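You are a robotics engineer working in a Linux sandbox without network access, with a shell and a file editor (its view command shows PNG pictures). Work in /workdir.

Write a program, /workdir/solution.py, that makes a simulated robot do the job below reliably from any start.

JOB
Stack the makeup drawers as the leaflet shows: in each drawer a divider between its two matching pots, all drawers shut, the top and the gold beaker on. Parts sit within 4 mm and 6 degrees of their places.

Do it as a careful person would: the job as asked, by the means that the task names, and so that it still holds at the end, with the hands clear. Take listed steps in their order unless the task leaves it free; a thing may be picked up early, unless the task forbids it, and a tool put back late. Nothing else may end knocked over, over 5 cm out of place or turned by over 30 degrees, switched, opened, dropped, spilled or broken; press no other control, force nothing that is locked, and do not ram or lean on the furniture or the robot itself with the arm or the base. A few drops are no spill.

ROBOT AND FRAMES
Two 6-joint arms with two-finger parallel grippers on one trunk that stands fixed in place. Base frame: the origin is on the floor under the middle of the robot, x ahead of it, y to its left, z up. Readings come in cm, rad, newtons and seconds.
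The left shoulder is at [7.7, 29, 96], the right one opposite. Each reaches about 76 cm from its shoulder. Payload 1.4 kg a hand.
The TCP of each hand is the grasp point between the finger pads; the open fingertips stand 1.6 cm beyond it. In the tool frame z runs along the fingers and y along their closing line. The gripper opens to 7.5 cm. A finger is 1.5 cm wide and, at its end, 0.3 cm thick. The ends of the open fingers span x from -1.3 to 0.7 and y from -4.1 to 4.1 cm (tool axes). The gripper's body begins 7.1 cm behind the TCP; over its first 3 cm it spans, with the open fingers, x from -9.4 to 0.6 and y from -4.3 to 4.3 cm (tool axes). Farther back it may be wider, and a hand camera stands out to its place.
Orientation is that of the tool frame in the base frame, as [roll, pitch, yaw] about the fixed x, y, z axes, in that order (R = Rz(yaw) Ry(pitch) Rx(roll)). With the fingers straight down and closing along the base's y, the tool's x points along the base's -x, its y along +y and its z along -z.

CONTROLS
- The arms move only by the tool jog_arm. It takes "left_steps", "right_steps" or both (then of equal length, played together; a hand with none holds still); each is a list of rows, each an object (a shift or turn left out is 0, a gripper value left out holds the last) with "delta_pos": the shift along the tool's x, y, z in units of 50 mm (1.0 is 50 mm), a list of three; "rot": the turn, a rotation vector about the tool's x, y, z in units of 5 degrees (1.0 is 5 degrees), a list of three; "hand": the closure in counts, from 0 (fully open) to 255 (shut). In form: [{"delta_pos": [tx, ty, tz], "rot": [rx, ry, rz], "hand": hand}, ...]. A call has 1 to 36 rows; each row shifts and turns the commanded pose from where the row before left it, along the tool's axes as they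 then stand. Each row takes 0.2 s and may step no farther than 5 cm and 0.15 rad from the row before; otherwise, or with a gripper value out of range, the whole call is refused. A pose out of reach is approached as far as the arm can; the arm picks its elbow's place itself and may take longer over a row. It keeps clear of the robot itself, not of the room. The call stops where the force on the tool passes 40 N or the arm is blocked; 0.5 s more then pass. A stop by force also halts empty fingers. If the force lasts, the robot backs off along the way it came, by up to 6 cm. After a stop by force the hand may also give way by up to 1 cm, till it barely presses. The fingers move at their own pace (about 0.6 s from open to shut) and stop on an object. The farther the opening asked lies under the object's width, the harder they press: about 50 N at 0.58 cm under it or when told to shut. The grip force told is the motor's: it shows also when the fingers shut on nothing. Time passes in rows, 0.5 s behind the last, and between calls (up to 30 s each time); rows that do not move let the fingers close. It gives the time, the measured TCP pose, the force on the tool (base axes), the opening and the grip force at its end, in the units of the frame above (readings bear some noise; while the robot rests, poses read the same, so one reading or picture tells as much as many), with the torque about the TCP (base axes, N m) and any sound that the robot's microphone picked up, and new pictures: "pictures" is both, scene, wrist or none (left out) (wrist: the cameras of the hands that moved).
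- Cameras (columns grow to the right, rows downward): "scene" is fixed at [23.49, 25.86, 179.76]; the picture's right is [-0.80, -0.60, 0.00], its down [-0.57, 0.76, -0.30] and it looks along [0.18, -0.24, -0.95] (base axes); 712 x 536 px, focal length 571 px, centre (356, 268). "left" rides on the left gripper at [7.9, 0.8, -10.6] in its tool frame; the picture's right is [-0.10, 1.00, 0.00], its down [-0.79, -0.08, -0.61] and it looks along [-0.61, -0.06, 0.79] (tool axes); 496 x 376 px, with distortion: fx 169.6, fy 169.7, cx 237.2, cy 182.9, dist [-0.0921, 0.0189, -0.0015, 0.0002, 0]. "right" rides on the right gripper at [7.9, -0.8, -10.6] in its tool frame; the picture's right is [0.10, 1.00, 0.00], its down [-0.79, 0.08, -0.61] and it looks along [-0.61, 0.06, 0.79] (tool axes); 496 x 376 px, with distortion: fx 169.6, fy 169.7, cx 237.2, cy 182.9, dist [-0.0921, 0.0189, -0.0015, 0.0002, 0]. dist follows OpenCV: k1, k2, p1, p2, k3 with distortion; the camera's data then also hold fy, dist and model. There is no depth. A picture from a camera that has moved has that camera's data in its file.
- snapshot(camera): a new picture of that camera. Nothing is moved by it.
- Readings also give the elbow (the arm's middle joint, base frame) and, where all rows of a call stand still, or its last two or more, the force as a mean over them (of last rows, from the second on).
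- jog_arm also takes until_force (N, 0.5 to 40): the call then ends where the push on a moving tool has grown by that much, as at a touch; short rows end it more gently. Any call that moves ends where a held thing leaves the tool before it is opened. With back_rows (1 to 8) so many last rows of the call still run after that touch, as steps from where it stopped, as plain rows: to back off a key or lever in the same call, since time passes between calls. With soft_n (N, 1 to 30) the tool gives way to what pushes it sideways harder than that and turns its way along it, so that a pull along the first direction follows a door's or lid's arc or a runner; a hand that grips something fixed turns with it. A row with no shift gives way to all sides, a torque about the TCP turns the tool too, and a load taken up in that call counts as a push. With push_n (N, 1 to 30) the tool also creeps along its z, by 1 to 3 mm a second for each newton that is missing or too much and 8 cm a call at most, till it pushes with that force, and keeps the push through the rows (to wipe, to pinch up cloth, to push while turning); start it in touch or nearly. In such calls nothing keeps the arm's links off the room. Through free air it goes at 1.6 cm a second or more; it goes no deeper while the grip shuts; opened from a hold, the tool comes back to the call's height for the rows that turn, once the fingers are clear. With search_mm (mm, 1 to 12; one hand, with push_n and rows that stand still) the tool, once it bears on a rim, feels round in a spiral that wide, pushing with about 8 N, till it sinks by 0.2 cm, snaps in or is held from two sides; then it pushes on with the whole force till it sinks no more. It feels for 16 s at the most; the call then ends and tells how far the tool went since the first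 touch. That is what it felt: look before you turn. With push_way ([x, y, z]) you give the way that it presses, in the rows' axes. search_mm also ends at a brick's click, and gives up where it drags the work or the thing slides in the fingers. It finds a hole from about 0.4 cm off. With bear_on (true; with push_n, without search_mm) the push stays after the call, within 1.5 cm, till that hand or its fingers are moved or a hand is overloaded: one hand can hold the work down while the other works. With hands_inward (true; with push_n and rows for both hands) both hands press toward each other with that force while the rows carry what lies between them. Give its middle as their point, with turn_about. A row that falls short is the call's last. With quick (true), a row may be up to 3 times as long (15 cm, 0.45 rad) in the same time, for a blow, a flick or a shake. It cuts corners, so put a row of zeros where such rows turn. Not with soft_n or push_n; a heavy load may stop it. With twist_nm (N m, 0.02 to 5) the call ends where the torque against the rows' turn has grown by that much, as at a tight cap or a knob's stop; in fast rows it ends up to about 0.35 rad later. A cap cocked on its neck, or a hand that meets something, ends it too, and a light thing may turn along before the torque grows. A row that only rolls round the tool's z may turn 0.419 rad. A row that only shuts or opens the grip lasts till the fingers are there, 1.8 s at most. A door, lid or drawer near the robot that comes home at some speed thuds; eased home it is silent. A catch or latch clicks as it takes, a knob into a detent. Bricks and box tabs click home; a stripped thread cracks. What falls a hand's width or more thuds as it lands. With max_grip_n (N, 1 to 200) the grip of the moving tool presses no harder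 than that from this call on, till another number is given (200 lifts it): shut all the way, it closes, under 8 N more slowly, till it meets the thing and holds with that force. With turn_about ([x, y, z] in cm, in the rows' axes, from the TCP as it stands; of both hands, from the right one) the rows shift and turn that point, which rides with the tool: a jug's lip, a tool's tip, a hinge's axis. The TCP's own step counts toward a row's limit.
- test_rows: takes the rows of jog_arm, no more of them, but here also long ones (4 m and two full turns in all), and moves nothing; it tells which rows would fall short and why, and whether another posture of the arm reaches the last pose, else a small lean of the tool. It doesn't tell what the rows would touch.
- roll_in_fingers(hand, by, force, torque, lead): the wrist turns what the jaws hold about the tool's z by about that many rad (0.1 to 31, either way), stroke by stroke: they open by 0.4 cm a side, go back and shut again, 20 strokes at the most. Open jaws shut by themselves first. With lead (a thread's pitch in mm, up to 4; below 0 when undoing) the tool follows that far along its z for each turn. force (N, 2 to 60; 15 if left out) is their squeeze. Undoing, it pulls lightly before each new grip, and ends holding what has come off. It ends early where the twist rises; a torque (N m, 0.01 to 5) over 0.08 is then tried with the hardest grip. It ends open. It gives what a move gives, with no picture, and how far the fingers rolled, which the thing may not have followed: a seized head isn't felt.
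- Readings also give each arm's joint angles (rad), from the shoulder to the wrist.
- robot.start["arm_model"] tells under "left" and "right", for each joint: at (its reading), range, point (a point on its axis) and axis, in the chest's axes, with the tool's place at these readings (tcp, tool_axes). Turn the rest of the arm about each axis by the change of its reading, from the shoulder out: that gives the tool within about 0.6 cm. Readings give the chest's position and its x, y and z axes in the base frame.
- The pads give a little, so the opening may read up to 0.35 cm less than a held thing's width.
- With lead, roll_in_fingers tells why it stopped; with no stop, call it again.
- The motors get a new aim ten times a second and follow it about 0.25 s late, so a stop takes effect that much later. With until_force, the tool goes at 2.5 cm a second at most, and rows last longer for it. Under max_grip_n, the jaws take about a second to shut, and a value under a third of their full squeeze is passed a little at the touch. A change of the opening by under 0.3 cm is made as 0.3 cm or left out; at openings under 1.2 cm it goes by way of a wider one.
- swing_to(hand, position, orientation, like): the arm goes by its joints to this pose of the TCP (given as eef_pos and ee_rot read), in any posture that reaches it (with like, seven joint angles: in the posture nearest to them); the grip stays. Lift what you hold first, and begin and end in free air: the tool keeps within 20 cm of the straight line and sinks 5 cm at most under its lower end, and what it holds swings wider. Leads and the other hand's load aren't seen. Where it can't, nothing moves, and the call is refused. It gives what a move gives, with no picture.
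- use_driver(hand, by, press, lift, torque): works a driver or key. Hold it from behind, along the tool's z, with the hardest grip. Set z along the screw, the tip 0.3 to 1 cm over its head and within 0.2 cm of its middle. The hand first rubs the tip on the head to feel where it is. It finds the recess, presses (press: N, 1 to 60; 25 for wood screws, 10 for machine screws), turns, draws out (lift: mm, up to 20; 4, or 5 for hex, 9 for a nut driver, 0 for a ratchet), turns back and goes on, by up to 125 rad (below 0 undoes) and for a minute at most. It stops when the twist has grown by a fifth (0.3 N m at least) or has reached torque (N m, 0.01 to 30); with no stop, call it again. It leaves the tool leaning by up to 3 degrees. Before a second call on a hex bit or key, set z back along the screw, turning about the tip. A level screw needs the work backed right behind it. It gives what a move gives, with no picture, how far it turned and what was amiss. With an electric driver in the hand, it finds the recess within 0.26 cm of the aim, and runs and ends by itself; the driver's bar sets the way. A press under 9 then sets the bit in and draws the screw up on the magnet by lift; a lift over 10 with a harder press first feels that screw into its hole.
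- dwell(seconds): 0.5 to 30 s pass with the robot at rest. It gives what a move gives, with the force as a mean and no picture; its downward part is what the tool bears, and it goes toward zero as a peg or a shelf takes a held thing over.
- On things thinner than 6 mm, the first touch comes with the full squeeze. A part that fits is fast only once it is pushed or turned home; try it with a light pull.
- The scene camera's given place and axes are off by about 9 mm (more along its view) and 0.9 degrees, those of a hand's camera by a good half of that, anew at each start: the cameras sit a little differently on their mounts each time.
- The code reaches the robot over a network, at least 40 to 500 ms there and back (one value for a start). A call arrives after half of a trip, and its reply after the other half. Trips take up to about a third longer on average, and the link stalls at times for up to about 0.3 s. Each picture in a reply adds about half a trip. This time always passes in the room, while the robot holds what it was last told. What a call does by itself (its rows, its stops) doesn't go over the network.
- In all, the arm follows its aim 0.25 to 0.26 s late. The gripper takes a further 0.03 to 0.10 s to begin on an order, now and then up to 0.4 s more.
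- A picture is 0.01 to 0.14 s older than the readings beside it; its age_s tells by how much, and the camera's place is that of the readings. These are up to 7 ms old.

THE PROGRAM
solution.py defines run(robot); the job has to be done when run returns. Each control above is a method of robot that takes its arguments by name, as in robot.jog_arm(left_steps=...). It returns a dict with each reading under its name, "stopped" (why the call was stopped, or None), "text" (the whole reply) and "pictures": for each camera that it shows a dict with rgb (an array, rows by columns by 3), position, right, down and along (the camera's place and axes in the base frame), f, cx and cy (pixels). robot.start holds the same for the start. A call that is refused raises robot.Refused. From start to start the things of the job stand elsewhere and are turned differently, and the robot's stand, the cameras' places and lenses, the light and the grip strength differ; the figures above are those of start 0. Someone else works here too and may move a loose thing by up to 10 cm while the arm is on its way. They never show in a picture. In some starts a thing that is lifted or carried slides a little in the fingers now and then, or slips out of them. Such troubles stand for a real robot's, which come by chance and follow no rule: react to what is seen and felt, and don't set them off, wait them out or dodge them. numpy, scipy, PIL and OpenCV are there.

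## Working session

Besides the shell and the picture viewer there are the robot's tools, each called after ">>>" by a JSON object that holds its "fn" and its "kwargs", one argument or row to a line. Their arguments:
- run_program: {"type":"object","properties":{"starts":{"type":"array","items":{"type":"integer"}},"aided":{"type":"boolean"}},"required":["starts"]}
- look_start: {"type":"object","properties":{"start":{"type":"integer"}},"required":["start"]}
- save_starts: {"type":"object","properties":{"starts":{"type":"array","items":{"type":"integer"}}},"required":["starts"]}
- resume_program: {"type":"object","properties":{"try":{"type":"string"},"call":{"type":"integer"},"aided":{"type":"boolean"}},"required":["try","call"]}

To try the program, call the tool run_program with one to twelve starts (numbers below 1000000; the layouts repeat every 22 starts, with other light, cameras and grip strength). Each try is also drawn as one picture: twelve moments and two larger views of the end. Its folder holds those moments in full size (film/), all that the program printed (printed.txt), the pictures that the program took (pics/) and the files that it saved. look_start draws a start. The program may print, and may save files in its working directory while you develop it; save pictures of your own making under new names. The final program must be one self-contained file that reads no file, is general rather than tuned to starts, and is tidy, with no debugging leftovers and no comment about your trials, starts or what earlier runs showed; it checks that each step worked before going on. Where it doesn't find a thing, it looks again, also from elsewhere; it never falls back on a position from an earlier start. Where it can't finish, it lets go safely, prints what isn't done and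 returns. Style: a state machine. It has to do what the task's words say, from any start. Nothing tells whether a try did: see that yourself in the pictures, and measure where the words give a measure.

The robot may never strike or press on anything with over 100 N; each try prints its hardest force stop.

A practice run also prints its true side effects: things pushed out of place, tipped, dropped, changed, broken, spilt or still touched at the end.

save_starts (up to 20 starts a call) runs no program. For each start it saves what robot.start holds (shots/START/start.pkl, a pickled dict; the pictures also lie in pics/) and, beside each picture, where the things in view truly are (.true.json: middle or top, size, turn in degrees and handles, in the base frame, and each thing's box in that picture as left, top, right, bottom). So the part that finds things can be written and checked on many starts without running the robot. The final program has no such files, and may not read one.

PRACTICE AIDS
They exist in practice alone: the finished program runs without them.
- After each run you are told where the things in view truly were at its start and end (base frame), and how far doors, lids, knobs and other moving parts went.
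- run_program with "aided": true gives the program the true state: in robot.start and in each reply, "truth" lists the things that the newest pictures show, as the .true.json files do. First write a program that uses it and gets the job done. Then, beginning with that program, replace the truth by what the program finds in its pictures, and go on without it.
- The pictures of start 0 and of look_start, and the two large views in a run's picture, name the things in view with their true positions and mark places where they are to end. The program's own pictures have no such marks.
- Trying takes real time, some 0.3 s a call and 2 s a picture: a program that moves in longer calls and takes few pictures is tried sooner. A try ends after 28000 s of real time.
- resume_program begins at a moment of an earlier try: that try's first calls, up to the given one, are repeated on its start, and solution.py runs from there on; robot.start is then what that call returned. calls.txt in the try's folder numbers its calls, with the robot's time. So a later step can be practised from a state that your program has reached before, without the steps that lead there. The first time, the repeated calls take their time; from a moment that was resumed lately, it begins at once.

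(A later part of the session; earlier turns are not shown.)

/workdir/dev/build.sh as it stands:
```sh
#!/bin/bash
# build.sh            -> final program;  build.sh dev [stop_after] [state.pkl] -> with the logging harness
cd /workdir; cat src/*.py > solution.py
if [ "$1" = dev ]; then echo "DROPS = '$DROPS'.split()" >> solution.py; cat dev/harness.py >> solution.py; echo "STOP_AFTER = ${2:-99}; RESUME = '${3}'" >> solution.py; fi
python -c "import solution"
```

```bash
cd /workdir; cat src/f_job.py
```

```text
# ---------------------------------------------------------------------------------- the job

MOST_SETBACKS = 12
MOST_MISSES = 5
MOST_GLANCES = 4
MOST_LOOKS = 16
SURVEY_POINTS = TABLE_GRID.reshape(*GRID_SHAPE, 3)[::10, ::10].reshape(-1, 3)


def misplacement(part, place):
    """How far the corners of a part's foot are beside their places, and how high above them."""
    offsets = carry(inverse(place) @ part.pose, part.shape.foot) - part.shape.foot
    beside = offsets.mean(0, keepdims=True) if part.shape.turns == ROUND else offsets
    return length(beside[:, :2]).max(), offsets[:, 2]


class Job:
    """The state machine. Each state is a method that returns the next one."""

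    def __init__(self, robot):
        self.robot, self.world, self.steps = robot, World(robot), leaflet()
        self.planner = Planner(self.world, self.steps)
        self.step = self.plan = self.way = self.busy = self.empty_sag = None
        self.setbacks, self.fewest_undone, self.misses = 0, np.inf, []
        self.ending = False

    def run(self, state):
        while state:
            try:
                state = state()
            except (Stopped, self.robot.Refused):
                state = self.recover

    def undone(self):
        return [step for step in self.steps if not step.done]

    def candidates(self):
        spare = [part for part in self.world.parts if part.name == self.step.name and not part.seated]
        return [self.step.part] if self.step.part else spare

    # Moves that end with a look

    def watch(self, arm, goals, **options):
        reply = arm.follow(goals, look=True, **options)
        if arm.held and not self.gripping():
            raise Stopped('the hand is empty')
        return self.world.look(arm, reply)

    def travel(self, arm, goal, **options):
        if self.busy not in (None, arm):
            self.park(self.busy)
        self.busy = arm
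        return self.watch(arm, self.planner.path(arm, goal), learn=0.7, **options)

    def adjust(self, arm, goal, step=1.0, **options):
        if length(to_twist(inverse(arm.tool) @ goal) / spread(12, 35)) > 1:
            raise Stopped('too far for a straight move')
        return self.watch(arm, line(arm.tool, goal, step, 0.05 * step), **options)

    def rise(self, arm, height, **options):
        return self.adjust(arm, arm.highest(arm.tool, height), step=0.5, **options)

    def gripping(self):
        return max(self.plan.width - 0.45, 0.1) < self.plan.arm.opening < self.plan.width + 0.3

    def park(self, arm, **options):
        side = np.sign(arm.linkage.foot[1])
        goal = facing_down((20, 37 * side, 96), 25 * side, 12)
        reply = arm.follow(self.planner.path(arm, goal, 4), learn=0.7, **options)
        self.busy = None
        return reply

    # Searching

    def search_scene(self):
        if self.busy:
            self.park(self.busy)
        view = self.world.view(self.robot.snapshot(camera='scene'), 'scene')
        self.world.find_mat(view, self.world.scene_camera()[0])
        for part in self.world.parts:
            if not part.found:
                self.world.search(view, self.world.scene_camera, part)

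    def search_in(self, arm, view, parts, wanted):
        for part in parts:
            if part.doubtful:
                self.world.search(view, arm.camera, part, anywhere=part in wanted)

    def search_table(self, wanted, fewest_looks=0):
        """Looks at the wanted parts from near, and at more and more of the mat while any of them is missing."""
        self.search_scene()
        unseen, visited, looks = SURVEY_POINTS, [], dict.fromkeys(wanted, 0)
        while len(visited) < MOST_LOOKS:
            unseen = unseen[self.world.near_mat(unseen, 4)]
            unclear = [part for part in wanted if part.doubtful and looks[part] < 2]
            suspects, thorough = [part for part in unclear if part.found], len(visited) >= fewest_looks
            points = np.vstack([part.pose[:3, 3] + 2 * Z for part in suspects] + [unseen])
            lookout = self.planner.lookout(points, np.r_[[1] * len(suspects), [0.04] * len(unseen)], visited)
            if not lookout or thorough and not unclear:
                return
            arm, tool, shown = lookout
            view, _ = self.travel(arm, tool, opening=FULL_OPENING)
            self.world.find_mat(view, arm.camera()[0], NEAR)
            self.search_in(arm, view, self.world.parts, wanted if thorough else ())
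            unseen, visited = unseen[~shown[len(suspects):]], visited + [tool[:3, 3]]
            for part in itertools.compress(suspects, shown):
                looks[part] += 1
                if looks[part] == 2 and part.found and part.merit < SURE_MATCH:
                    part.mirages.append(part.pose[:3, 3])
                    part.forget()
            if not all(part.found for part in suspects):
                looks.update({part: 0 for part in suspects if not part.found})
                self.search_scene()

    def sight_part(self, move, goal, **options):
        """Moves, and finds the planned part anew. Tells whether it is where it was thought to be."""
        arm, part = self.plan.arm, self.plan.part
        expected, part.merit = part.pose, 0.0
        view, _ = move(arm, goal, **options)
        self.search_in(arm, view, [other for other in self.world.parts if other is part or not other.found], [part])
        if part.merit < GOOD_MATCH:
            return False
        angle, like = yaw_of(inverse(part.pose) @ expected), 2 * np.pi / part.shape.turns
        part.relabel(angle if part.shape.turns == ROUND else like * round(angle / like))
        return length(to_twist(inverse(expected) @ part.pose) / spread(1.5, 10)) < 1

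    def tower_seen(self, merits):
        return any((merits.get(step.part) or 0) > SURE_MATCH for step in self.steps if step.done)

    def base_strayed(self):
        """Whether the base has been moved off its site while it was still empty."""
        return self.step is self.steps[1] and misplacement(self.world.base, self.planner.site)[0] > 3

    # Where the part is to go

    @property
    def onto_mat(self):
        return self.plan.spot is not None or not self.step.support

    def target(self):
        return self.planner.goal(self.step) if self.plan.spot is None else self.plan.spot

    def tool_for(self, offset):
        """The tool pose that holds the part at an offset from its target."""
        return self.target() @ offset @ inverse(self.plan.part.relative)

    def hovering(self):
        return self.tool_for(raised(self.step.landing, self.step.hover))

    def offset(self):
        """The part's pose as seen from its target."""
        return inverse(self.target()) @ self.plan.part.pose

    def misplacement(self, offset=np.eye(4)):
        return misplacement(self.plan.part, self.target() @ offset)

    def home(self):
        """Whether the part is in its seat."""
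        beside, heights = misplacement(self.plan.part, self.planner.goal(self.step))
        return beside < self.step.leeway and -1 < heights.mean() and heights.max() < self.step.headroom

    def steer(self, offset, tolerance):
        """Brings the part to an offset from its target by sight."""
        for attempt in range(5):
            self.adjust(self.plan.arm, self.tool_for(offset), step=0.5)
            beside, heights = self.misplacement(offset)
            if self.plan.arm.borne or beside < tolerance + 0.02 * attempt and np.abs(heights).max() < 0.35:
                break

    def sink(self, offsets, circle, pace):
        """Lowers the part through offsets from its target, circling a little so that it finds its way in."""
        way = [raised(offsets[0], (self.offset() - offsets[0])[2, 3])]
        for offset in offsets:
            way += line(way[-1], offset, pace, pace / 4)
        rows = np.arange(len(way))
        radii, angles = circle * np.minimum(np.minimum(rows, rows[::-1]) / 2, 1), rows * np.pi / 3 + len(self.misses)
        twists = radii[:, None] * np.c_[np.cos(angles), np.sin(angles), np.zeros((len(rows), 3)), np.sin(0.6 * angles)]
        twists *= (1, 0.3 if self.step.kind == 'divider' else 1, 0, 0, 0, 0.06)
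        self.watch(self.plan.arm, self.tool_for(np.array(way) @ from_twist(twists))[1:], learn=0)
        return self.misplacement()[1].max()

    # States

    def survey(self):
        for arm in self.world.arms:
            self.world.find_fingers(arm, self.robot.start)
            self.world.find_fingers(arm, self.park(arm, opening=FULL_OPENING, look=True))
        self.search_table(self.world.parts, fewest_looks=8)
        return self.next_step if self.world.base.found and self.planner.choose_site() else self.give_up

    def next_step(self):
        undone = self.undone()
        if not undone:
            return self.finish
        if len(undone) < self.fewest_undone:
            self.setbacks, self.fewest_undone = 0, len(undone)
        if undone[0].kind in ('frame', 'top'):
            drawer = [step for step in self.steps if step.done and step.kind == 'drawer'][-1]
            drawer.part.seated = misplacement(drawer.part, self.planner.goal(drawer))[0] < drawer.leeway
        return self.choose_grip

    def choose_grip(self):
        if self.setbacks > MOST_SETBACKS:
            return self.give_up
        if self.base_strayed():
            self.world.base.seated = False
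        self.step = self.undone()[0]
        if not self.step.support and self.setbacks and self.world.base.found:
            self.planner.choose_site()
        parts = [part for part in self.candidates() if part.found]
        self.plan = self.planner.transfer(self.step, parts) if parts else None
        if not self.plan:
            return self.find_again
        self.plan.part.relabel(self.plan.relabel)
        self.plan.origin = self.plan.part.pose
        return self.approach

    def find_again(self):
        self.setbacks += 3
        for part in self.candidates():
            part.forget()
        self.search_table(self.candidates())
        return self.choose_grip

    def approach(self):
        arm, part, grip = self.plan.arm, self.plan.part, self.plan.grip
        part.doubt(spread((0.3, 0.3, 0), np.array([0, 0, 2])) + self.world.racked(part, part.pose) * LEAN)
        there = self.sight_part(self.travel, raised(part.pose @ grip, PICK_LIFT),
                                opening=self.planner.opening(part, self.plan.width))
        merits = [part.merit]
        while there and len(merits) < 5:
            above = raised(part.pose @ grip, 3.4)
            if merits[1:] and length(to_twist(inverse(above) @ arm.tool) / spread((0.3, 0.25, 0.6), 2.5)) < 1:
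                break
            there = self.sight_part(self.adjust, above)
            merits.append(part.merit)
        if max(merits) < SURE_MATCH or part.merit < GOOD_MATCH:
            self.planner.failed_picks[arm].append(self.plan.origin @ grip)
            return self.find_again
        if not there:
            self.setbacks += 0.5
            return self.choose_grip
        stacked = part.kind in ('frame', 'top') and part.holder is self.world.base
        return self.check if stacked and self.home() else self.grasp

    def grasp(self):
        arm, part, grip = self.plan.arm, self.plan.part, self.plan.grip
        for _ in range(3):
            self.adjust(arm, part.pose @ grip, step=0.6, learn=0.15)
            error = to_twist(inverse(arm.tool) @ part.pose @ grip)
            if part.merit < NO_MATCH:
                self.setbacks += 1
                self.rise(arm, 4)
                return self.choose_grip
            if length(error / spread(1.5, 15)) > 1:
                return self.recover
            if length(error / spread((0.3, 0.2, 0.3), 2.5)) < 1:
                break
        else:
            return self.recover
        arm.grip(0, max_grip_n=self.plan.squeeze)
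        if not self.gripping():
            arm.grip(self.planner.opening(part, self.plan.width))
            self.rise(arm, 4)
            return self.find_again
        # The pads centre the part between them, and leave its place along them as it is.
        error = to_twist(inverse(arm.tool) @ part.pose @ grip)
        part.put(arm.tool @ from_twist(error * (1, 0, 1, 0, 1, 0)) @ inverse(grip), np.zeros(6), arm)
        part.doubt(spread((0.1, 0.07, 0.1), 1), grip)
        arm.held = self.step.part = part
        part.fell_from, self.empty_sag, self.misses = None, arm.sag, []
        beside, heights = self.misplacement()
        if self.step.kind == 'drawer' and not self.onto_mat and beside < 4 and heights.max() < self.step.headroom:
            return self.slide_shut
        return self.lift

    def lift(self):
        arm = self.plan.arm
        height = arm.tool[2, 3] + 3.5
        for _ in range(2):
            if arm.tool[2, 3] < height - 1.2:
                self.rise(arm, height - arm.tool[2, 3], learn=0.85)
        return self.bring

    def bring(self):
        arm = self.plan.arm
        if self.onto_mat:
            self.travel(arm, self.tool_for(shift(z=2)))
            return self.stand_on_mat
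        if self.base_strayed() or not self.planner.can_seat(arm, self.step):
            return self.set_aside
        self.world.base.doubt(spread((0.1, 0.1, 0), np.array([0, 0, 0.5])))
        _, merits = self.travel(arm, arm.highest(self.hovering(), arm.held.shape.sway, 0.06))
        return self.line_up if self.tower_seen(merits) else self.find_tower

    def set_aside(self):
        """Takes the load to a free spot on the mat, where it can be gripped anew."""
        self.setbacks += 2
        self.plan.spot = self.planner.spot_for_load(self.plan.arm, self.plan.origin)
        return self.let_go if self.plan.spot is None else self.bring

    def find_tower(self):
        """Looks past the load from other places."""
        arm, base, visited = self.plan.arm, self.world.base, []
        self.setbacks += 1
        view, _ = self.rise(arm, 1)
        while len(visited) < MOST_GLANCES:
            goal = self.planner.glance(arm, view, self.hovering(), visited)
            if goal is None:
                break
            visited.append(goal[:3, 3])
            view, merits = self.travel(arm, goal)
            if not self.tower_seen(merits):
                base.doubt(spread((0.7, 0.7, 0), np.array([0, 0, 4])))
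                merits = self.world.observe(view, arm.camera)
            if self.tower_seen(merits):
                self.travel(arm, self.hovering())
                return self.line_up
            base.merit = 0.0
            if self.world.search(view, arm.camera, base) and self.setbacks <= MOST_SETBACKS:
                return self.bring
        return self.set_aside

    def stand_on_mat(self):
        self.adjust(self.plan.arm, self.tool_for(shift(z=0.9)), step=0.5)
        self.sink([shift(z=-0.6)], 0, 0.15)
        return self.release

    def line_up(self):
        arm = self.plan.arm
        self.way = max(self.step.ways_in(self.misses), key=lambda way: arm.angles_for(self.tool_for(way))[1].min())
        if self.planner.can_seat(arm, self.step):
            self.steer(self.way[0], 0.13)
            if self.step.kind in ('frame', 'top', 'beaker'):
                self.steer(raised(self.way[0], -0.5), 0.07)
        if self.planner.can_seat(arm, self.step):
            return self.enter
        self.rise(arm, 2)
        return self.set_aside

    def enter(self):
        slotted = self.step.kind == 'divider'
        circle = 0.1 + 0.025 * len(self.misses) if slotted else 0.04 * len(self.misses[1:])
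        inside = self.sink(self.way[1:], circle, 0.09) < 0.8 * self.step.mouth
        if inside and slotted:
            inside = self.sink([raised(self.step.landing, 0.8)], 0.03, 0.2) < 1.6
        return self.seat if inside else self.back_out

    def seat(self):
        step = self.step
        for _ in range(3 * (step.kind == 'pot')):
            self.steer(shift(z=0.4), 0.08)
            self.sink([shift(z=-0.05)], 0, 0.1)
            if self.misplacement()[0] < 0.16:
                break
        for press in (0.3, 0.8, 1.5):
            if self.misplacement()[1].max() < step.headroom / 2:
                break
            self.sink([raised(step.landing, -press)], 0.08 * press, 0.25)
        if self.misplacement()[1].max() > step.headroom:
            return self.back_out
        return self.slide_shut if step.kind == 'drawer' else self.release

    def slide_shut(self):
        for press in (0.15, 0.35):
            self.adjust(self.plan.arm, self.tool_for(shift(0, press, -0.05)), step=0.15, learn=0)
            if self.offset()[1, 3] > -0.1:
                break
        return self.release

    def back_out(self):
        self.misses.append(self.offset())
        self.rise(self.plan.arm, self.step.mouth + 1.0 - self.misplacement()[1].min(), learn=0)
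        if len(self.misses) < MOST_MISSES:
            return self.line_up
        self.planner.shun(self.step, self.plan.grip)
        below = self.step.support.part
        if self.step.kind in ('drawer', 'beaker') and below is not self.world.base:
            # The part below is still empty, and may have been knocked off its pins.
            below.seated = False
            below.doubt(spread((0.8, 0.8, 0.3), 4))
        return self.set_aside

    def release(self):
        arm, part = self.plan.arm, self.plan.part
        resting = part.pose
        arm.held, arm.sag = None, self.empty_sag
        if self.onto_mat:
            self.world.lay(part, resting, 0.3, 2)
        else:
            part.put(resting, spread(0.12, 1.2), self.world.base)
        arm.grip(self.plan.width + 1.1)
        part.merit = 0.0
        self.rise(arm, 4, learn=0.7)
        return self.finish if self.ending else self.check

    def check(self):
        step, part = self.step, self.plan.part
        if part.merit < SURE_MATCH:
            part.doubt(spread(0.5, 4))
            self.rise(self.plan.arm, 2)
        if part.merit < GOOD_MATCH:
            return self.find_again
        if self.plan.spot is not None or step.support and not self.home():
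            self.setbacks += 1
            return self.choose_grip
        if step.support:
            part.put(self.target(), spread((0.03, 0.008, 0.02), np.array([0.1, 0.1, 0.2])), self.world.base)
        part.seated = True
        return self.next_step

    def recover(self):
        """Backs off after a stop or a failed grip, and goes on from what the hand still holds."""
        arm = self.busy
        self.setbacks += 1
        if arm and arm.held and not self.gripping():
            return self.find_dropped
        if self.setbacks > MOST_SETBACKS + 4:
            return self.let_go if arm and arm.held else self.report
        if arm:
            self.rise(arm, 4, learn=0)
        if self.ending or self.setbacks > MOST_SETBACKS:
            return self.give_up
        if not (arm and arm.held):
            if self.plan:
                self.planner.failed_picks[self.plan.arm].append(self.plan.origin @ self.plan.grip)
            return self.choose_grip if self.step else self.survey
        if self.onto_mat and self.misplacement()[0] < 6:
            self.planner.blocked_spots.append((arm.held.shape, self.target()))
            return self.set_aside
        return self.bring

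    def find_dropped(self):
        arm, part = self.plan.arm, self.plan.part
        arm.held, arm.sag, part.fell_from = None, self.empty_sag, part.pose
        part.forget()
        view, _ = self.rise(arm, 5, opening=self.plan.width + 1.1)
        if not self.onto_mat:
            merit, T = self.world.best_match(view, arm.camera()[0], part, [self.target()])
            if merit > SURE_MATCH and length((T - self.target())[:3, 3]) < 1.5:
                part.put(T, spread(0.12, 1.2), self.world.base)
                return self.check
        if not self.world.search(view, arm.camera, part, anywhere=True):
            self.world.lay(part, part.fell_from, 1, 5)
        if part.doubtful:
            self.search_table([part])
        return self.choose_grip

    def give_up(self):
        self.ending = True
        return self.set_aside if self.busy and self.busy.held else self.finish

    def let_go(self):
        """The last resort: lowers the load until it is borne, and opens the hand."""
        arm, self.ending = self.plan.arm, True
        part, arm.held = arm.held, None
        try:
            arm.play(line(arm.aim, raised(arm.aim, MAT_TOP - 1 - part.pose[2, 3]), 0.5), until_force=6)
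        except Stopped:
            pass
        part.forget()
        arm.grip(self.plan.width + 1.1)
        self.rise(arm, 5)
        return self.finish

    def finish(self):
        self.ending = True
        if self.busy:
            self.park(self.busy)
        return self.report

    def report(self):
        if self.undone():
            print('Not done:', ', '.join(map(str, self.undone())))


def run(robot):
    job = Job(robot)
    job.run(job.survey)
```

```bash
cd /workdir; cat src/d_world.py
```

```text
# ---------------------------------------------------------------------------------- what is where

DRAWER_COLOURS = ('yellow', 'blue', 'pink')
TABLE_GRID = np.stack(np.meshgrid(np.arange(12, 80, 0.5), np.arange(-66, 66, 0.5), MAT_TOP), -1).reshape(-1, 3)
GRID_SHAPE = (264, 136)
MAT_SIZE = np.array([34, 88])
ARM_REACH = 70
# How far a held part may move in the tool's frame between two pictures: as a rule, and at worst.
CREEP = spread((0.05, 0.01, 0.05), np.array([0.1, 0.6, 0.1]))
SLIP = spread((0.5, 0.1, 0.5), np.array([1, 10, 1]))
LEAN = spread(0, np.array([0, 5, 0]))
NO_MATCH = 0.08
GOOD_MATCH = 0.22
SURE_MATCH = 0.3
CLEAR_MATCH = 0.42
NEAR = 36
KNOB_AND_SIDES = np.array([patch(np.r_[-0.25, 0, 0.25] + x, (-5.2, -5, -4.8), 1.65) for x in (0, -1.3, 1.3)])
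DRAWN_OUT = covariance(spread((0, 0.8, 0), 0))
MODEL_ERROR = covariance(spread(0.015, 0.1))


class Part:
    """A part of the job. Its pose is kept relative to its holder: an arm, the tower's base or the room."""

    def __init__(self, kind, colour, estimate):
        self.kind, self.colour, self.shape, self.estimate = kind, colour, SHAPES[kind], estimate
        self.name = f'{colour} {kind}'
        self.patches = [(colour if name == 'own' else name, points) for name, points in self.shape.patches.items()]
        self.slot = estimate.add(np.zeros(6))
        self.holder = self.rest = self.fell_from = None
        self.facing = self.merit = 0.0
        self.seated, self.mirages = False, []

    @property
    def found(self):
        return self.rest is not None

    @property
    def loose(self):
        return not self.holder and not self.seated

    @property
    def doubtful(self):
        """Whether it is loose, and no near picture shows it clearly."""
        return self.loose and self.merit < CLEAR_MATCH

    @property
    def relative(self):
        return self.rest @ from_twist(self.estimate.mean[self.slot])

    @property
    def pose(self):
        return self.locate()[0]

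    def locate(self):
        T, jacobian = self.holder.locate() if self.holder else (np.eye(4), np.zeros((6, len(self.estimate.mean))))
        T = T @ self.relative
        jacobian[:, self.slot] = adjoint(T)
        return T, jacobian

    def put(self, T, sd, holder=None):
        self.holder, self.rest = holder, inverse(holder.locate()[0]) @ T if holder else T
        self.estimate.reset(self.slot, sd)

    def forget(self):
        self.holder, self.rest, self.merit = None, None, 0.0

    def doubt(self, sd, frame=np.eye(4)):
        """Allows for an unseen move, with standard deviations in a frame on the part."""
        self.estimate.fade(self.slot, 1, covariance(sd, frame))

    def relabel(self, angle):
        """Turns the part's own axes about its upright."""
        self.rest = self.rest @ pose(spin(Z, angle))
        self.estimate.remap(self.slot, adjoint(pose(spin(Z, -angle))))

    def turn_round(self):
        self.facing *= -1
        self.relabel(np.pi)


class World:
    """The parts, and how pictures improve what is known of them and of the cameras."""

    def __init__(self, robot):
        self.robot, self.estimate = robot, Filter()
        self.arms = [Arm(robot, side, self.estimate) for side in ('left', 'right')]
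        self.scene_slot = self.estimate.add(spread((0.9, 0.9, 1.5), 0.9))
        self.casts = {camera: [] for camera in ('scene', 'left', 'right')}
        self.scene_told = self.view(robot.start, 'scene').told
        self.mat_rays = np.zeros((0, 3))
        kinds = [('base', 'wood'), ('top', 'wood'), ('frame', 'wood'), ('frame', 'wood')]
        kinds += [('drawer', colour) for colour in DRAWER_COLOURS] + [('beaker', 'gold')]
        kinds += [('pot', colour) for colour in DRAWER_COLOURS * 2] + [('rack', 'black')] + [('divider', 'white')] * 3
        self.parts = [Part(kind, colour, self.estimate) for kind, colour in kinds]
        self.base, self.rack = self.parts[0], self.parts[-4]

    def known(self):
        return [part for part in self.parts if part.found]

    def view(self, reply, camera):
        return View(reply['pictures'][camera], self.casts[camera])

    def scene_camera(self):
        T = self.scene_told @ from_twist(self.estimate.mean[self.scene_slot])
        return T, self.estimate.jacobian(self.scene_slot, adjoint(T))

    # The mat

    def mat(self):
        """The pose and the size of as much of the mat as has been seen."""
        eye = self.scene_camera()[0]
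        rays = self.mat_rays @ eye[:3, :3].T
        rim = eye[:2, 3] + rays[:, :2] * (MAT_TOP - eye[2, 3]) / rays[:, 2:]
        middle, size, angle = cv2.minAreaRect(rim.astype(np.float32)) if len(rim) else ((45, 0), (0, 0), 0)
        quarters = round(angle / 90)
        return pose(spin(Z, (angle - 90 * quarters) * DEG), (*middle, 0)), np.roll(size, quarters)

    def find_mat(self, view, eye, reach=np.inf):
        """Adds to the mat's outline while that is too small. It is kept as rays of the scene camera."""
        if (self.mat()[1] > 0.97 * MAT_SIZE).all():
            return
        local = carry(inverse(eye), TABLE_GRID)
        green = view.shows(local) & view.has_colour('green', local) & (length(local) < reach)
        green = cv2.morphologyEx(green.reshape(GRID_SHAPE).astype(np.uint8), cv2.MORPH_OPEN, np.ones((3, 3)))
        _, labels, stats, _ = cv2.connectedComponentsWithStats(green)
        pieces = [i for i in range(1, len(stats)) if stats[i, 4] > max(0.05 * stats[1:, 4].max(), 200)]
        points = TABLE_GRID[np.isin(labels, pieces).ravel() & self.near_mat(TABLE_GRID, 3)]
        if len(points):
            rim = points[cv2.convexHull(points[:, :2].astype(np.float32), returnPoints=False).ravel()]
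            self.mat_rays = np.vstack([self.mat_rays, carry(inverse(self.scene_camera()[0]), rim)])

    def on_mat(self, shape, T, margin):
        """Whether the whole foot of a shape stands on the mat, for one pose or for each of many."""
        mat, size = self.mat()
        return (np.abs(carry(inverse(mat) @ T, shape.foot)[..., :2]) < size / 2 - margin).all((-1, -2))

    def near_mat(self, points, margin):
        """Which points lie within a margin of the mat, or of where the unseen rest of it may be."""
        mat, size = self.mat()
        return (np.abs(carry(inverse(mat), points)[:, :2]) < np.maximum(size, MAT_SIZE) - size / 2 + margin).all(1)

    def racked(self, part, T):
        return (part.kind == 'divider' and self.rack.found
                and (np.abs((inverse(self.rack.pose) @ T)[:2, 3]) < (5, 1.5)).all())

    def lay(self, part, T, sd, turn_sd):
        """Notes a part as standing near T: level if it is all on the mat, else perhaps over the mat's edge."""
        level, racked = self.on_mat(part.shape, T, 0.3), self.racked(part, T)
        foot = MAT_TOP + 0.4 * racked - 0.3 * (not level)
        height, tilt = (0.04, 0.25) if level else (0.3, 4)
        part.put(pose(spin(Z, yaw_of(T)), (*T[:2, 3], foot)), spread((sd, sd, height), np.r_[tilt, tilt, turn_sd]))
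        part.doubt(racked * LEAN)

    # Following parts by their edges

    def in_sight(self, view, eye, part, T, points=None):
        """Which of a part's points, by default those on its edges, a camera can see if the part stands at T."""
        shape, viewpoint = part.shape, (inverse(T) @ eye)[:3, 3]
        points, seen = (shape.points, shape.edges_from(viewpoint)) if points is None else (points, True)
        seen = seen & view.shows(carry(inverse(eye) @ T, points)) & ~shape.hides(points, viewpoint, -0.02)
        for other in self.known():
            if other is not part and seen.any():
                back = inverse(other.pose)
                if length((back @ T)[:3, 3]) < 24:
                    seen[seen] = ~other.shape.hides(carry(back @ T, points[seen]), (back @ eye)[:3, 3], 0.03)
        return seen

    def colour_share(self, view, eye, part, T):
        """How far the part shows the colours that it should have. Its own colour counts the most."""
        result = 1.0
        for (colour, points), least in zip(part.patches, (0.25,) if part.holder else (0.25, 0.45)):
            rays = (inverse(T) @ eye)[:3, 3] - points
            points = points[self.in_sight(view, eye, part, T, points + 0.05 * Z) & (rays[:, 2] > 0.3 * length(rays))]
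            if len(points) > 2:
                share = view.has_colour(colour, carry(inverse(eye) @ T, points)).mean()
                result *= min(1, least + 1.5 * (1 - least) * share)
        return result

    def relation(self, camera, part):
        """The part's pose in the camera's frame, with the Jacobian and covariance of its twist."""
        (eye, eye_jacobian), (T, jacobian) = camera(), part.locate()
        jacobian = adjoint(inverse(T)) @ (jacobian - eye_jacobian)
        return inverse(eye) @ T, jacobian, self.estimate.spread_of(jacobian) + MODEL_ERROR

    def fit(self, view, eye, part, T, cov, glimpse=False):
        """Looks for the part near the pose T. Returns its twist from there, the covariance and a merit.

        Returns None if too little of it is in sight. A glimpse counts on request, if it matches well.
        """
        shape, relative = part.shape, inverse(eye) @ T
        fewest = FEWEST_POINTS if glimpse else shape.fewest
        seen = self.in_sight(view, eye, part, T)
        if seen.sum() < fewest:
            return None
        twist = view.seek(relative, shape.points[seen], shape.directions[seen], cov)
        if length(twist) > 0.2:
            seen = self.in_sight(view, eye, part, T @ from_twist(twist))
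        if seen.sum() < fewest:
            return None
        points, directions = shape.points[seen], shape.directions[seen]
        twist, after = view.refine(relative, points, directions, cov, twist)
        relative = relative @ from_twist(twist)
        points, directions = carry(relative, points), directions @ relative[:3, :3].T
        merit = view.edge_score(points, view.edge_bins(points, directions), EDGE_BLURS[-1])
        merit *= self.colour_share(view, eye, part, eye @ relative)
        return (twist, after, merit) if seen.sum() >= shape.fewest or merit > SURE_MATCH else None

    def knob_evidence(self, view, eye, part, T):
        """From -1 to 1, how clearly a drawer at T shows a brass knob that stands out. 0 if that place is hidden."""
        if not self.in_sight(view, eye, part, T, np.vstack(KNOB_AND_SIDES[1:]) - 0.3 * Z).all():
            return 0
        points = carry(inverse(eye) @ T, KNOB_AND_SIDES)
        knob, *sides = (view.tints(group).mean(0) for group in points)
        contrast = length(sides - knob).min()
        return np.clip((contrast - 0.13) / 0.1, -1, float(view.has_colour('brass', points[0]).any()))

    def front_evidence(self, view, eye, part, T, merit):
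        """How much a picture speaks for the part standing at T, and not the other way round."""
        reverse = T @ pose(spin(Z, np.pi))
        if part.kind == 'drawer':
            knobs = self.knob_evidence(view, eye, part, T) - self.knob_evidence(view, eye, part, reverse)
            return 0.2 * knobs * (merit > SURE_MATCH)
        result = self.fit(view, eye, part, reverse, covariance(spread(0.1, 1)))
        return merit - result[2] if result and max(merit, result[2]) > SURE_MATCH else 0

    def follow(self, view, camera, part):
        """Improves the estimates by one part in one picture. Returns how well it matched, None if not in sight."""
        _, jacobian, cov = self.relation(camera, part)
        result = self.fit(view, camera()[0], part, part.pose, cov, glimpse=True)
        if result is None:
            return None
        twist, after, merit = result
        if part.shape.turns == 1 and part.loose and part.facing < 0.5:
            part.facing += self.front_evidence(view, camera()[0], part, part.pose @ from_twist(twist), merit)
            if part.facing < -0.05:
                part.turn_round()
                return self.follow(view, camera, part)
        if merit > GOOD_MATCH:
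            self.estimate.absorb(jacobian, cov, twist, after)
        part.merit = max(merit, part.merit - 0.1) if merit > GOOD_MATCH else merit
        return merit

    def align(self, view, camera):
        """Roughly corrects a camera's pose by all standing parts at once."""
        eye = camera()[0]
        sight = [(part, self.in_sight(view, eye, part, part.pose)) for part in self.known()
                 if not isinstance(part.holder, Arm) and length(part.pose[:3, 3] - eye[:3, 3]) < 48]
        if sum(seen.sum() for _, seen in sight) < 100:
            return
        anchor = max(sight, key=lambda pair: pair[1].sum())[0]
        relative, jacobian, cov = self.relation(camera, anchor)
        if np.trace(cov[:3, :3]) < 0.45 ** 2:
            return
        moves = [(inverse(anchor.pose) @ part.pose, part.shape, seen) for part, seen in sight]
        points = np.vstack([carry(T, shape.points[seen]) for T, shape, seen in moves])
        directions = np.vstack([shape.directions[seen] @ T[:3, :3].T for T, shape, seen in moves])
        twist = view.seek(relative, points, directions, cov)
        after = np.linalg.inv(np.linalg.inv(cov) + np.diag(spread(0.25, 0.8) ** -2))
        self.estimate.absorb(jacobian, cov, twist, after)

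    def hand_view(self, arm, reply):
        """The picture of an arm's camera, with the gripper left out."""
        view = self.view(reply, arm.side)
        to_eye = inverse(arm.camera()[0]) @ arm.tool
        for piece in (FINGER[:2], FINGER[1:]):
            for finger in fingers(piece.reshape(-1, 3), arm.opening):
                view.cover(carry(to_eye, finger))
        view.cover(carry(to_eye, np.array([(x, y, z) for x, y in oblong(3.2, 6.2, (-2.2, 0)) for z in (-5.4, -16)])))
        return view

    def find_fingers(self, arm, reply):
        """Measures where the camera sits on the gripper by the outline of the open fingers."""
        view = self.view(reply, arm.side)
        share = np.linspace(0.03, 0.97, 14)[:, None, None]
        starts, ends = FINGER[[0, 0, 1, 1], [1, 3, 1, 3]], FINGER[[1, 1, 2, 2], [1, 3, 1, 3]]
        points = fingers((starts + (ends - starts) * share).reshape(-1, 3), arm.opening).reshape(-1, 3)
        directions = fingers(np.tile(ends - starts, (len(share), 1)), 0).reshape(-1, 3)
        directions /= length(directions)[:, None]
        (eye, eye_jacobian), (tool, jacobian) = arm.camera(), arm.locate()
        jacobian = adjoint(inverse(tool)) @ (jacobian - eye_jacobian)
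        cov, relative = self.estimate.spread_of(jacobian) + covariance(spread(0.04, 0.01)), inverse(eye) @ tool
        twist, after = view.refine(relative, points, directions, cov, view.seek(relative, points, directions, cov))
        self.estimate.absorb(jacobian, cov, twist, after)

    def observe(self, view, camera):
        """Follows all parts that a picture shows, the nearest first. Returns how well each matched."""
        self.align(view, camera)
        eye = camera()[0][:3, 3]
        near = sorted(self.known(), key=lambda part: length(part.pose[:3, 3] - eye) - part.shape.size[0])
        merits = {part: self.follow(view, camera, part) for part in near if length(part.pose[:3, 3] - eye) < NEAR}
        self.drop_doubles()
        return merits

    def drop_doubles(self):
        """Forgets the less certain of two loose parts that are thought to be in one place."""
        loose = sorted((part for part in self.known() if part.loose), key=lambda part: part.merit)
        for weak, strong in itertools.combinations(loose, 2):
            if weak.found and weak.colour == strong.colour and length((weak.pose - strong.pose)[:3, 3]) < 3:
                weak.forget()

    def look(self, arm, reply):
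        """Takes in the picture that came with a move. Returns it, and how well each part matched."""
        view, held = self.hand_view(arm, reply), arm.held
        if held:
            held.doubt(CREEP, inverse(held.relative))
        if held and held.kind == 'divider':
            self.check_divider(view, arm.camera()[0], held)
        merits = self.observe(view, arm.camera)
        if held and held.kind != 'divider' and (merits[held] or 0) < CLEAR_MATCH:
            self.check_load(view, arm.camera, held, merits[held] or 0)
        for part, merit in merits.items():
            if part.kind == 'drawer' and part.seated and merit is not None and merit < CLEAR_MATCH:
                self.check_drawer(view, arm.camera, part, merit)
        return view, merits

    def check_load(self, view, camera, part, merit):
        """Notes a held part as having slid in the fingers, as long as the picture matches clearly better that way."""
        for _ in range(3):
            slide = covariance(SLIP, inverse(part.relative))
            result = self.fit(view, camera()[0], part, part.pose, self.relation(camera, part)[2] + slide, glimpse=True)
            slid = result and result[2] > max(merit + 0.1, GOOD_MATCH)
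            if slid or merit < GOOD_MATCH:
                part.doubt(SLIP, inverse(part.relative))
            if not slid:
                return
            self.estimate.absorb(*self.relation(camera, part)[1:], *result[:2])
            merit = result[2]

    def check_divider(self, view, eye, divider):
        """A held divider is seen edge-on. Notes it as having slid, if its near end stops short or runs on."""
        relative = inverse(eye) @ divider.pose
        tip, drops = np.sign(inverse(relative)[1, 3]) * 3.58 * Y, np.arange(-1.3, 1.5, 0.03)
        tints = view.tints(carry(relative, tip - np.outer(drops, Z)))
        change = length(tints - np.median(tints[:10], axis=0))
        contrast = change[np.argmax(change > 0.1):][:12].max()
        drop = drops[np.argmax(change > contrast / 2)]
        if contrast > 0.22 and abs(drop) > 0.3 and self.in_sight(view, eye, divider, divider.pose, [tip] - 0.3 * Z):
            slopes = view.pixel_jacobian(relative, tip[None])[0, :, 1:3]
            slopes = slopes[:, 1] @ slopes
            weights = slopes * np.square([0.1, 0.35])
            divider.rest = divider.rest @ shift(0, *-drop * slopes[1] * weights / (weights @ slopes))

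    def check_drawer(self, view, camera, drawer, merit):
        """Notes a seated drawer as having slid, if a picture from above matches clearly better that way."""
        eye, T = camera()[0], drawer.pose
        if (eye - T)[2, 3] > 0.75 * length((eye - T)[:3, 3]):
            result = self.fit(view, eye, drawer, T, self.relation(camera, drawer)[2] + DRAWN_OUT)
            if result and abs(result[0][1]) > 0.3 and result[2] > max(merit + 0.12, CLEAR_MATCH):
                along = min(result[0][1], DRAWER_SHUT - drawer.relative[1, 3])
                drawer.put(T @ shift(y=along), spread((0.03, 0.05, 0.02), 0.2), self.base)

    # Finding parts anywhere on the table

    def free_places(self, view, eye, part):
        """The places on the table that show the part's colour and are not taken by another part."""
        tops = carry(inverse(eye), TABLE_GRID + part.shape.patches['own'][0, 2] * Z)
        coloured = (view.shows(tops) & view.has_colour(part.colour, tops)).reshape(GRID_SHAPE).astype(np.float32)
        near = cv2.blur(coloured, (5, 5)).ravel() > (0.12 if part.kind == 'divider' else 0.4)
        places = TABLE_GRID[near & (length(tops) < 0.22 * view.focal[0] + 15)]
        places = places[np.min([length((places - arm.linkage.foot)[:, :2]) for arm in self.arms], 0) < ARM_REACH]
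        # Black and white are too common around the mat to be looked for there.
        places = places[self.near_mat(places, -2 if part.colour in ('black', 'white') else 14)]
        far = length(places - eye[:3, 3]) > NEAR
        free = ~far | (length(places[:, None] - np.reshape(part.mirages, (-1, 3))) > 3).all(1)
        for other in self.known():
            if other is part or isinstance(other.holder, Arm) or {other.kind, part.kind} == {'rack', 'divider'}:
                continue
            beside = (np.abs(carry(inverse(other.pose), places)[:, :2]) > other.shape.size[:2] + 0.8).any(1)
            # Parts of one colour look alike from afar, so a near picture may take one for another.
            free &= beside | ~far & (other.doubtful and other.colour == part.colour and other.kind != part.kind)
        return places[free]

    def free_slots(self, part):
        slots = [self.rack.pose @ shift(x, 0, 0.4) for x in RACK_SLOTS if self.rack.found and part.kind == 'divider']
        others = [other for other in self.known() if other.kind == 'divider' and other is not part]
        return [T for T in slots if all(length((other.pose - T)[:3, 3]) > 1.5 for other in others)]

    def standing_poses(self, view, eye, part):
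        yaws = np.arange(0, 360 / part.shape.turns, 360 if part.shape.turns == ROUND else 7.5) * DEG
        return pose(spin(Z, yaws)[:, None], self.free_places(view, eye, part)).reshape(-1, 4, 4)

    def fallen_poses(self, view, part):
        """Random poses in which a part may have come to rest, leaning on others or lying on its side."""
        shape, count = part.shape, 40000
        xs, ys, tilts, yaws = view.random.normal(size=(4, count))
        lying = view.random.random(count) < (1 if shape.turns == ROUND else 0.4)
        yaws = yaw_of(part.fell_from) + yaws * np.where(lying, 180 if shape.turns == ROUND else 20, 12) * DEG
        axes = np.where(lying, 0, view.random.uniform(0, 2 * np.pi, count))
        tilts = np.where(lying, np.sign(tilts) * 90, 20 * tilts) * DEG
        poses = pose(spin(Z, yaws + axes) @ spin(X, tilts) @ spin(Z, -axes),
                     part.fell_from[:3, 3] + np.c_[xs, ys, 0 * xs] * np.c_[2.5 + 4 * lying])
        others = [(other.shape, other.pose) for other in self.known()
                  if other is not part and length((other.pose - part.fell_from)[:2, 3]) < 20]
        hull = np.vstack([shape.underside, shape.foot + shape.size[2] * Z])
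        return raised(poses, overlap(carry(poses, hull), others, 0.5))

    def guesses(self, view, eye, part, poses, lowest):
        """The few of the poses at which the picture shows the part's colours, and its edges above some height."""
        shape, to_eye = part.shape, inverse(eye)
        shares = [view.has_colour(colour, carry(to_eye @ poses, points)).mean(-1) for colour, points in part.patches]
        order = np.argsort(-sum(shares))
        order = order[shares[0][order] > 0.5][:8000]
        poses, share = poses[order], sum(shares)[order]
        upper = np.flatnonzero(shape.points[:, 2] >= lowest - 0.01)
        upper = upper[::len(upper) // 70 + 1]
        points = carry(to_eye @ poses, shape.points[upper])
        bins = view.edge_bins(points, shape.directions[upper] @ np.swapaxes((to_eye @ poses)[:, :3, :3], 1, 2))
        poses = poses[np.argsort(-view.edge_score(points, bins, 2.5) - 0.4 * share)]
        best = []
        while len(poses) and len(best) < 8:
            best.append(poses[0])
            poses = poses[(length(poses[:, :3, 3] - poses[0, :3, 3]) > 2) | (poses[:, :3, 0] @ poses[0, :3, 0] < 0.8)]
        return best

    def best_match(self, view, eye, part, guesses, doubt=None):
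        results = [(0, None)]
        for T in guesses:
            tilt = 1 if self.on_mat(part.shape, T, 0.3) else 4
            usual = spread((0.35, 0.35, 0.6), np.r_[tilt, tilt, 4]) + self.racked(part, T) * LEAN
            result = self.fit(view, eye, part, T, covariance(usual if doubt is None else doubt))
            if result:
                results.append((result[2], T @ from_twist(result[0])))
        return max(results, key=lambda result: result[0])

    def match_standing(self, view, eye, part):
        """The part's best match upright on the table. The rack counts as full until a divider has been found."""
        if part is self.rack and not any(other.kind == 'divider' for other in self.known()):
            part.shape = FULL_RACK
        poses, top = self.standing_poses(view, eye, part), part.shape.patches['own'][0, 2]
        result = self.best_match(view, eye, part, self.guesses(view, eye, part, poses, top))
        part.shape = SHAPES[part.kind]
        return result

    def match_fallen(self, view, eye, part):
        """The part's best match in any attitude near where it left the hand, if it did."""
        if part.fell_from is None or length((part.fell_from - eye)[:3, 3]) > NEAR:
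            return 0, None
        guesses = self.guesses(view, eye, part, self.fallen_poses(view, part), 0)
        return self.best_match(view, eye, part, guesses, spread(0.8, 6))

    def search(self, view, camera, part, anywhere=False):
        """Searches a picture for a part. Notes it where it matches better than where it was thought to be.

        Dividers are looked for in the rack, and anywhere else only on request.
        """
        eye, least = camera()[0], max(CLEAR_MATCH, part.merit + 0.05) if part.found else SURE_MATCH
        merit, T = self.best_match(view, eye, part, self.free_slots(part))
        if part.kind != 'divider' or anywhere and merit < least:
            least = max(least, CLEAR_MATCH * (part.kind == 'divider'))
            merit, T = self.match_standing(view, eye, part)
        fallen_match = self.match_fallen(view, eye, part)
        fallen = fallen_match[0] > max(merit + 0.05, CLEAR_MATCH - 0.05)
        if fallen:
            merit, T = fallen_match
        if merit < least or self.in_sight(view, eye, part, T).sum() < FEWEST_POINTS:
            return False
        self.note_found(view, camera, part, T, merit, fallen)
        self.drop_doubles()
        return part.found

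    def note_found(self, view, camera, part, T, merit, fallen):
        eye = camera()[0]
        seen = self.in_sight(view, eye, part, T)
        if fallen:
            part.put(T, spread(1, 5))
        else:
            self.lay(part, T, 2.5, 10)
        relative, jacobian, cov = self.relation(camera, part)
        points, directions = part.shape.points[seen], part.shape.directions[seen]
        twist, after = view.refine(relative, points, directions, cov, to_twist(inverse(part.pose) @ T))
        self.estimate.absorb(jacobian, cov, twist, after)
        # What was seen only from afar still has to be seen from near.
        part.merit = min(merit, 0.36 if length(T[:3, 3] - eye[:3, 3]) > NEAR else 1)
        part.facing = 0.5 * self.front_evidence(view, eye, part, T, merit) if part.shape.turns == 1 else 0.0
        if part.facing < 0:
            part.turn_round()
```

```bash
cd /workdir; dev/build.sh dev 13 /workdir/runs/025_start186/state11_198.pkl; tail -3 solution.py; grep -n sway src/*.py; cat dev/harness.py
```

```text
    LOG('end cpu', round(_time.process_time() - t0), 'site', JOB.planner.site is not None and (JOB.planner.site[:2, 3], round(yaw_of(JOB.planner.site) / DEG)))
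    pickle.dump((TRACE, REC.calls), open('trace.pkl', 'wb'))
STOP_AFTER = 13; RESUME = '/workdir/runs/025_start186/state11_198.pkl'
src/b_shapes.py:55:        self.sway = 0.35 * self.size[:2].max()
src/e_plan.py:369:            clearance += arm.held.shape.sway
src/f_job.py:294:        _, merits = self.travel(arm, arm.highest(self.hovering(), arm.held.shape.sway, 0.06))

# ======== development only
import pickle, traceback, os, time as _time
np.set_printoptions(precision=2, suppress=True, linewidth=220)
def tilt_of(T): return np.arccos(np.clip(T[2, 2], -1, 1))
class Rec:
    def __init__(s, robot): s.r = robot; s.start = robot.start; s.Refused = robot.Refused; s.n = 0; s.pics = 0; s.last = robot.start; s.calls = []
    def __getattr__(s, name):
        if name.startswith('__'): raise AttributeError(name)
        def call(**k):
            r = getattr(s.r, name)(**k); s.n += 1; s.last = r
            s.calls.append((s.n, name, k, {a: b for a, b in r.items() if a not in ('pictures', 'truth')}))
            if r.get('stopped'): LOG('   STOPPED', r['stopped'])
            if r.get('sound') or 'sound' in r.get('text', '') or 'heard' in r.get('text', ''): LOG('   SOUND', [l for l in r['text'].split('\n') if 'sound' in l or 'heard' in l])
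            return r
        return call
_out = None; JOB = None; REC = None; TRACE = []
def LOG(*a): print(*a, file=_out, flush=True)
def _truth(reply):
    H = dict(base=3.3, frame=2.7, top=1.9, drawer=1.8, divider=1.55, pot=1.35, beaker=3.5); o = []
    for t in reply.get('truth', []):
        k = t['name'].split()[-1]
        if k in H: o.append((k, pose(spin(Z, t['yaw'] * DEG), t['centre']) @ shift(0, .8 * (k == 'drawer'), -H[k]), t['tilt']))
    return o
def _snap(tag, view, eye, reply, cam):
    cv2.imwrite(f'v{REC.n:04d}.jpg', reply['pictures'][cam]['rgb'][..., ::-1], [1, 97])
    TRACE.append(dict(n=REC.n, tag=tag, eye=eye, pic={k: v for k, v in reply['pictures'][cam].items() if k != 'rgb'}, covered=np.packbits(view.covered), truth=reply.get('truth'),
                      parts=[(p.kind, p.colour, p.pose, isinstance(p.holder, Arm)) for p in JOB.world.known()]))
_look = World.look
def look(self, arm, reply):
    view, m = _look(self, arm, reply); j = JOB; s = f" #{REC.n} {STATE[:7]} {arm.side[0]} w{arm.opening:.2f} Fz{reply[arm.side + '_contact_force'][2]:.0f} off{arm.reading[2, 3] - arm.aim[2, 3]:.1f}"
    f = lambda T: '%.1f %.1f %.1f/%.1f %.1f %.1f' % (*to_twist(T)[:3] * 10, *to_twist(T)[3:] / DEG)
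    try:
        p = j.plan.part
        if STATE in ('approach', 'grasp') and not arm.held: s += ' T@g ' + f(inverse(p.pose) @ arm.tool @ inverse(j.plan.grip) if 0 else inverse(p.pose @ shift(*j.plan.grip[:3, 3])) @ arm.tool @ inverse(pose(j.plan.grip[:3, :3])))
        elif STATE not in ('survey', 'find_again', 'find_dropped'):
            s += ' P@g ' + f(inverse(j.target()) @ p.pose)
            if arm.held and STATE in ('lift', 'bring', 'back_out', 'recover'): s += ' hand ' + f(p.relative @ j.plan.grip)
            tr = _truth(reply)
            if tr and j.step.support and j.plan.spot is None:
                near = lambda q: min([t for t in tr if t[0] == q.kind], key=lambda t: length(t[1][:3, 3] - q.pose[:3, 3] - ZOFF[0]))
                a, b = near(p), near(j.step.support.part); ZOFF[0] = b[1][:3, 3] - j.step.support.part.pose[:3, 3]; E = inverse(b[1] @ j.step.seat) @ a[1]
                s += ' TRUE %.1f %.1f %.1f' % tuple(E[:3, 3] * 10) + f" {yaw_of(E) / DEG:.0f} t{a[2]}"
    except Exception: pass
    LOG(s, '|', ' '.join(f'{q.kind[:2]}{"*" * (j.plan is not None and q is j.plan.part)}{x * 100:.0f}' for q, x in m.items() if x is not None and (STATE == 'survey' or x < .35 or j.plan and q is j.plan.part or j.step and j.step.support and q is j.step.support.part)))
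    _snap(STATE, view, arm.camera()[0], reply, arm.side)
    return view, m
World.look = look; ZOFF = [np.zeros(3)]
_cd = World.check_drawer
def _check_drawer(self, view, camera, d, m):
    a = d.rest; _cd(self, view, camera, d, m)
    if d.rest is not a: LOG('DRAWER_OUT', d.relative[1, 3].round(2))
World.check_drawer = _check_drawer
_init = Stopped.__init__
Stopped.__init__ = lambda s, *a: (_init(s, *a), LOG('   RAISED', str(a[0])[:40]))[0]
if DROPS:
    _leaflet = leaflet
    leaflet = lambda: [s for s in _leaflet() if s.kind not in ('pot', 'divider')]
    _play = Arm.play; _dropped = set(); _rng = np.random.default_rng()
    def _play2(self, aims, **o):
        if STATE == 'bring' and self.held and self.held not in _dropped and self.held.kind in DROPS:
            _dropped.add(self.held); k = int(_rng.integers(4, min(12, len(aims) - 2))); jog = REC.r.jog_arm; LOG('FORCED_DROP', k, len(aims))
            def hack(**kw):
                kw[self.side + '_steps'][k]['hand'] = int(255 * max(0, 1 - (self.opening + 1.5) / 7.5)); return jog(**kw)
            REC.jog_arm = lambda **kw: (hack(**kw), setattr(REC, 'n', REC.n + 1))[0]
            try: _play(self, aims[:k + 3])
            finally: del REC.jog_arm
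            raise Stopped('forced drop')
        return _play(self, aims, **o)
    Arm.play = _play2
def _save(name, state):
    JOB.robot = JOB.world.robot = None
    for a in JOB.world.arms: a.robot = None
    pickle.dump((JOB, state, REC.n), open(name, 'wb')); _attach()
def _attach():
    JOB.robot = JOB.world.robot = REC
    for a in JOB.world.arms: a.robot = REC
def run(robot):
    global _out, JOB, REC, STATE
    _out = open('log.txt', 'w'); REC = Rec(robot)
    import sys, types
    mod = sys.modules.setdefault('sol', types.ModuleType('sol'))
    for k, v in list(globals().items()):
        if isinstance(v, type) and v.__module__ == Job.__module__ and v is not Job: v.__module__ = 'sol'; setattr(mod, k, v)
    Job.__module__ = 'sol'; mod.Job = Job
    if RESUME:
        JOB, name, REC.n = pickle.load(open(RESUME, 'rb')); _attach(); state = getattr(JOB, name)
        for p in JOB.world.parts: p.shape = SHAPES[p.kind]
        for a, b in zip(JOB.steps, leaflet()): vars(a).update({k: v for k, v in vars(b).items() if k not in ('part', 'support')})
        JOB.misses = []; JOB.fewest_undone = 99; JOB.ending = False
        JOB.planner.seat_costs = {s: JOB.planner.seat_cost(s) for s in JOB.steps}
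    else:
        JOB = Job(REC); state = JOB.survey
    def traced(name, method):
        def wrapper(self):
            global STATE
            STATE = name
            if name == 'next_step':
                done = sum(s.done for s in self.steps); _save(f'state{done:02d}_{REC.n}.pkl', name)
                if done >= STOP_AFTER: raise KeyboardInterrupt
            extra = ''
            if name == 'approach':
                p = self.plan; extra = f"{self.step} {p.arm.side} at {p.part.pose[:3, 3]} lean {tilt_of(p.part.pose) / DEG:.0f} yaw {yaw_of(p.part.pose) / DEG:.0f} grip {p.grip[:3, 3]} tilt {tilt_of(p.grip @ pose(FINGERS_DOWN)) / DEG:.0f} cost {p.cost:.1f} spot {None if p.spot is None else (p.spot[:2, 3], round(yaw_of(p.spot) / DEG))}"
            if extra or name in ('recover', 'give_up', 'find_again', 'finish', 'find_dropped', 'find_tower', 'set_aside', 'let_go'): LOG(name.upper(), extra)
            return method(self)
        return wrapper
    names = list(vars(Job)); helpers = ('target', 'tool_for', 'misplacement', 'candidates')
    import inspect
    for name in names[names.index('survey'):]:
        m = vars(Job)[name]
        if inspect.isfunction(m) and name not in helpers and m.__code__.co_argcount == 1: setattr(Job, name, traced(name, m))
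    state = getattr(JOB, state.__name__); t0 = _time.process_time()
    try: JOB.run(state)
    except KeyboardInterrupt: pass
    except Exception: LOG(traceback.format_exc()); print('CRASH', traceback.format_exc()[-300:])
    LOG('end cpu', round(_time.process_time() - t0), 'site', JOB.planner.site is not None and (JOB.planner.site[:2, 3], round(yaw_of(JOB.planner.site) / DEG)))
    pickle.dump((TRACE, REC.calls), open('trace.pkl', 'wb'))
```

>>> {"fn": "resume_program", "kwargs": {
  "try": "025_start186",
  "call": 198,
  "aided": true
}}

```text
start 186: the program ran to its end; ended at 724 s after 28 calls; force stops 0; side effects: none; picture: runs/027_start186/film.png
truly, at the start (base frame, cm): drawer tower base middle [50.9, -14.5, 78.1], turned 87.0 degrees; makeup drawer middle [50.3, 24.6, 76.6], turned -89.0 degrees; drawer divider middle [55.4, -27.8, 76.7], turned -89.0 degrees; face balm pot middle [39.6, -25.2, 76.1], turned -143.0 degrees; face balm pot middle [46.4, -33.9, 76.1], turned -89.0 degrees; stacking frame middle [65.0, 7.6, 77.5], turned 112.0 degrees; makeup drawer middle [51.4, 7.1, 76.6], turned -89.0 degrees; drawer divider middle [55.4, -31.8, 76.7], turned -89.0 degrees; eye shadow pot middle [39.5, -41.0, 76.1], turned -89.0 degrees; eye shadow pot middle [46.3, -26.9, 76.1], turned -89.0 degrees; stacking frame middle [34.3, 9.8, 77.5], turned -16.0 degrees; makeup drawer middle [38.4, 22.5, 76.6], turned -180.0 degrees; drawer divider middle [55.5, -35.8, 76.7], turned -89.0 degrees; lip balm pot middle [39.4, -34.0, 76.1], turned -89.0 degrees; lip balm pot middle [46.5, -40.9, 76.1], turned -89.0 degrees; tower top middle [63.6, 24.8, 76.7], turned -89.0 degrees
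truly, at the end (base frame, cm): drawer tower base middle [43.9, -11.0, 78.1], turned 179.0 degrees; makeup drawer middle [44.0, -10.0, 78.3], turned 179.0 degrees; drawer divider middle [43.8, -10.9, 87.6], turned 179.0 degrees; stacking frame middle [43.8, -11.1, 83.3], turned 179.0 degrees; makeup drawer middle [43.9, -10.0, 82.9], turned 179.0 degrees; stacking frame middle [43.8, -11.1, 87.9], turned 179.0 degrees; makeup drawer middle [43.9, -10.0, 87.5], turned 179.0 degrees; lip balm pot middle [39.4, -34.0, 76.1], turned -89.0 degrees; lip balm pot middle [46.5, -40.9, 76.1], turned -89.0 degrees; tower top middle [63.6, 24.8, 76.7], turned -89.0 degrees; brush beaker middle [43.2, -48.5, 78.3], turned -89.0 degrees; green felt board middle [51.6, -11.9, 74.4], turned -89.0 degrees; divider holder middle [55.4, -31.7, 75.4], turned -89.0 degrees; leaflet middle [82.7, -6.2, 87.3], turned -91.0 degrees; red t-shirt middle [60.3, 46.4, 78.4], its own corners (two of the hem, then the upper outer ends) [[61.0, 37.0, 74.3], [58.4, 47.4, 74.2], [73.1, 38.3, 75.2], [54.3, 39.5, 74.1]], the middle of its top edge [63.4, 57.4, 74.5], 12% lying open
```

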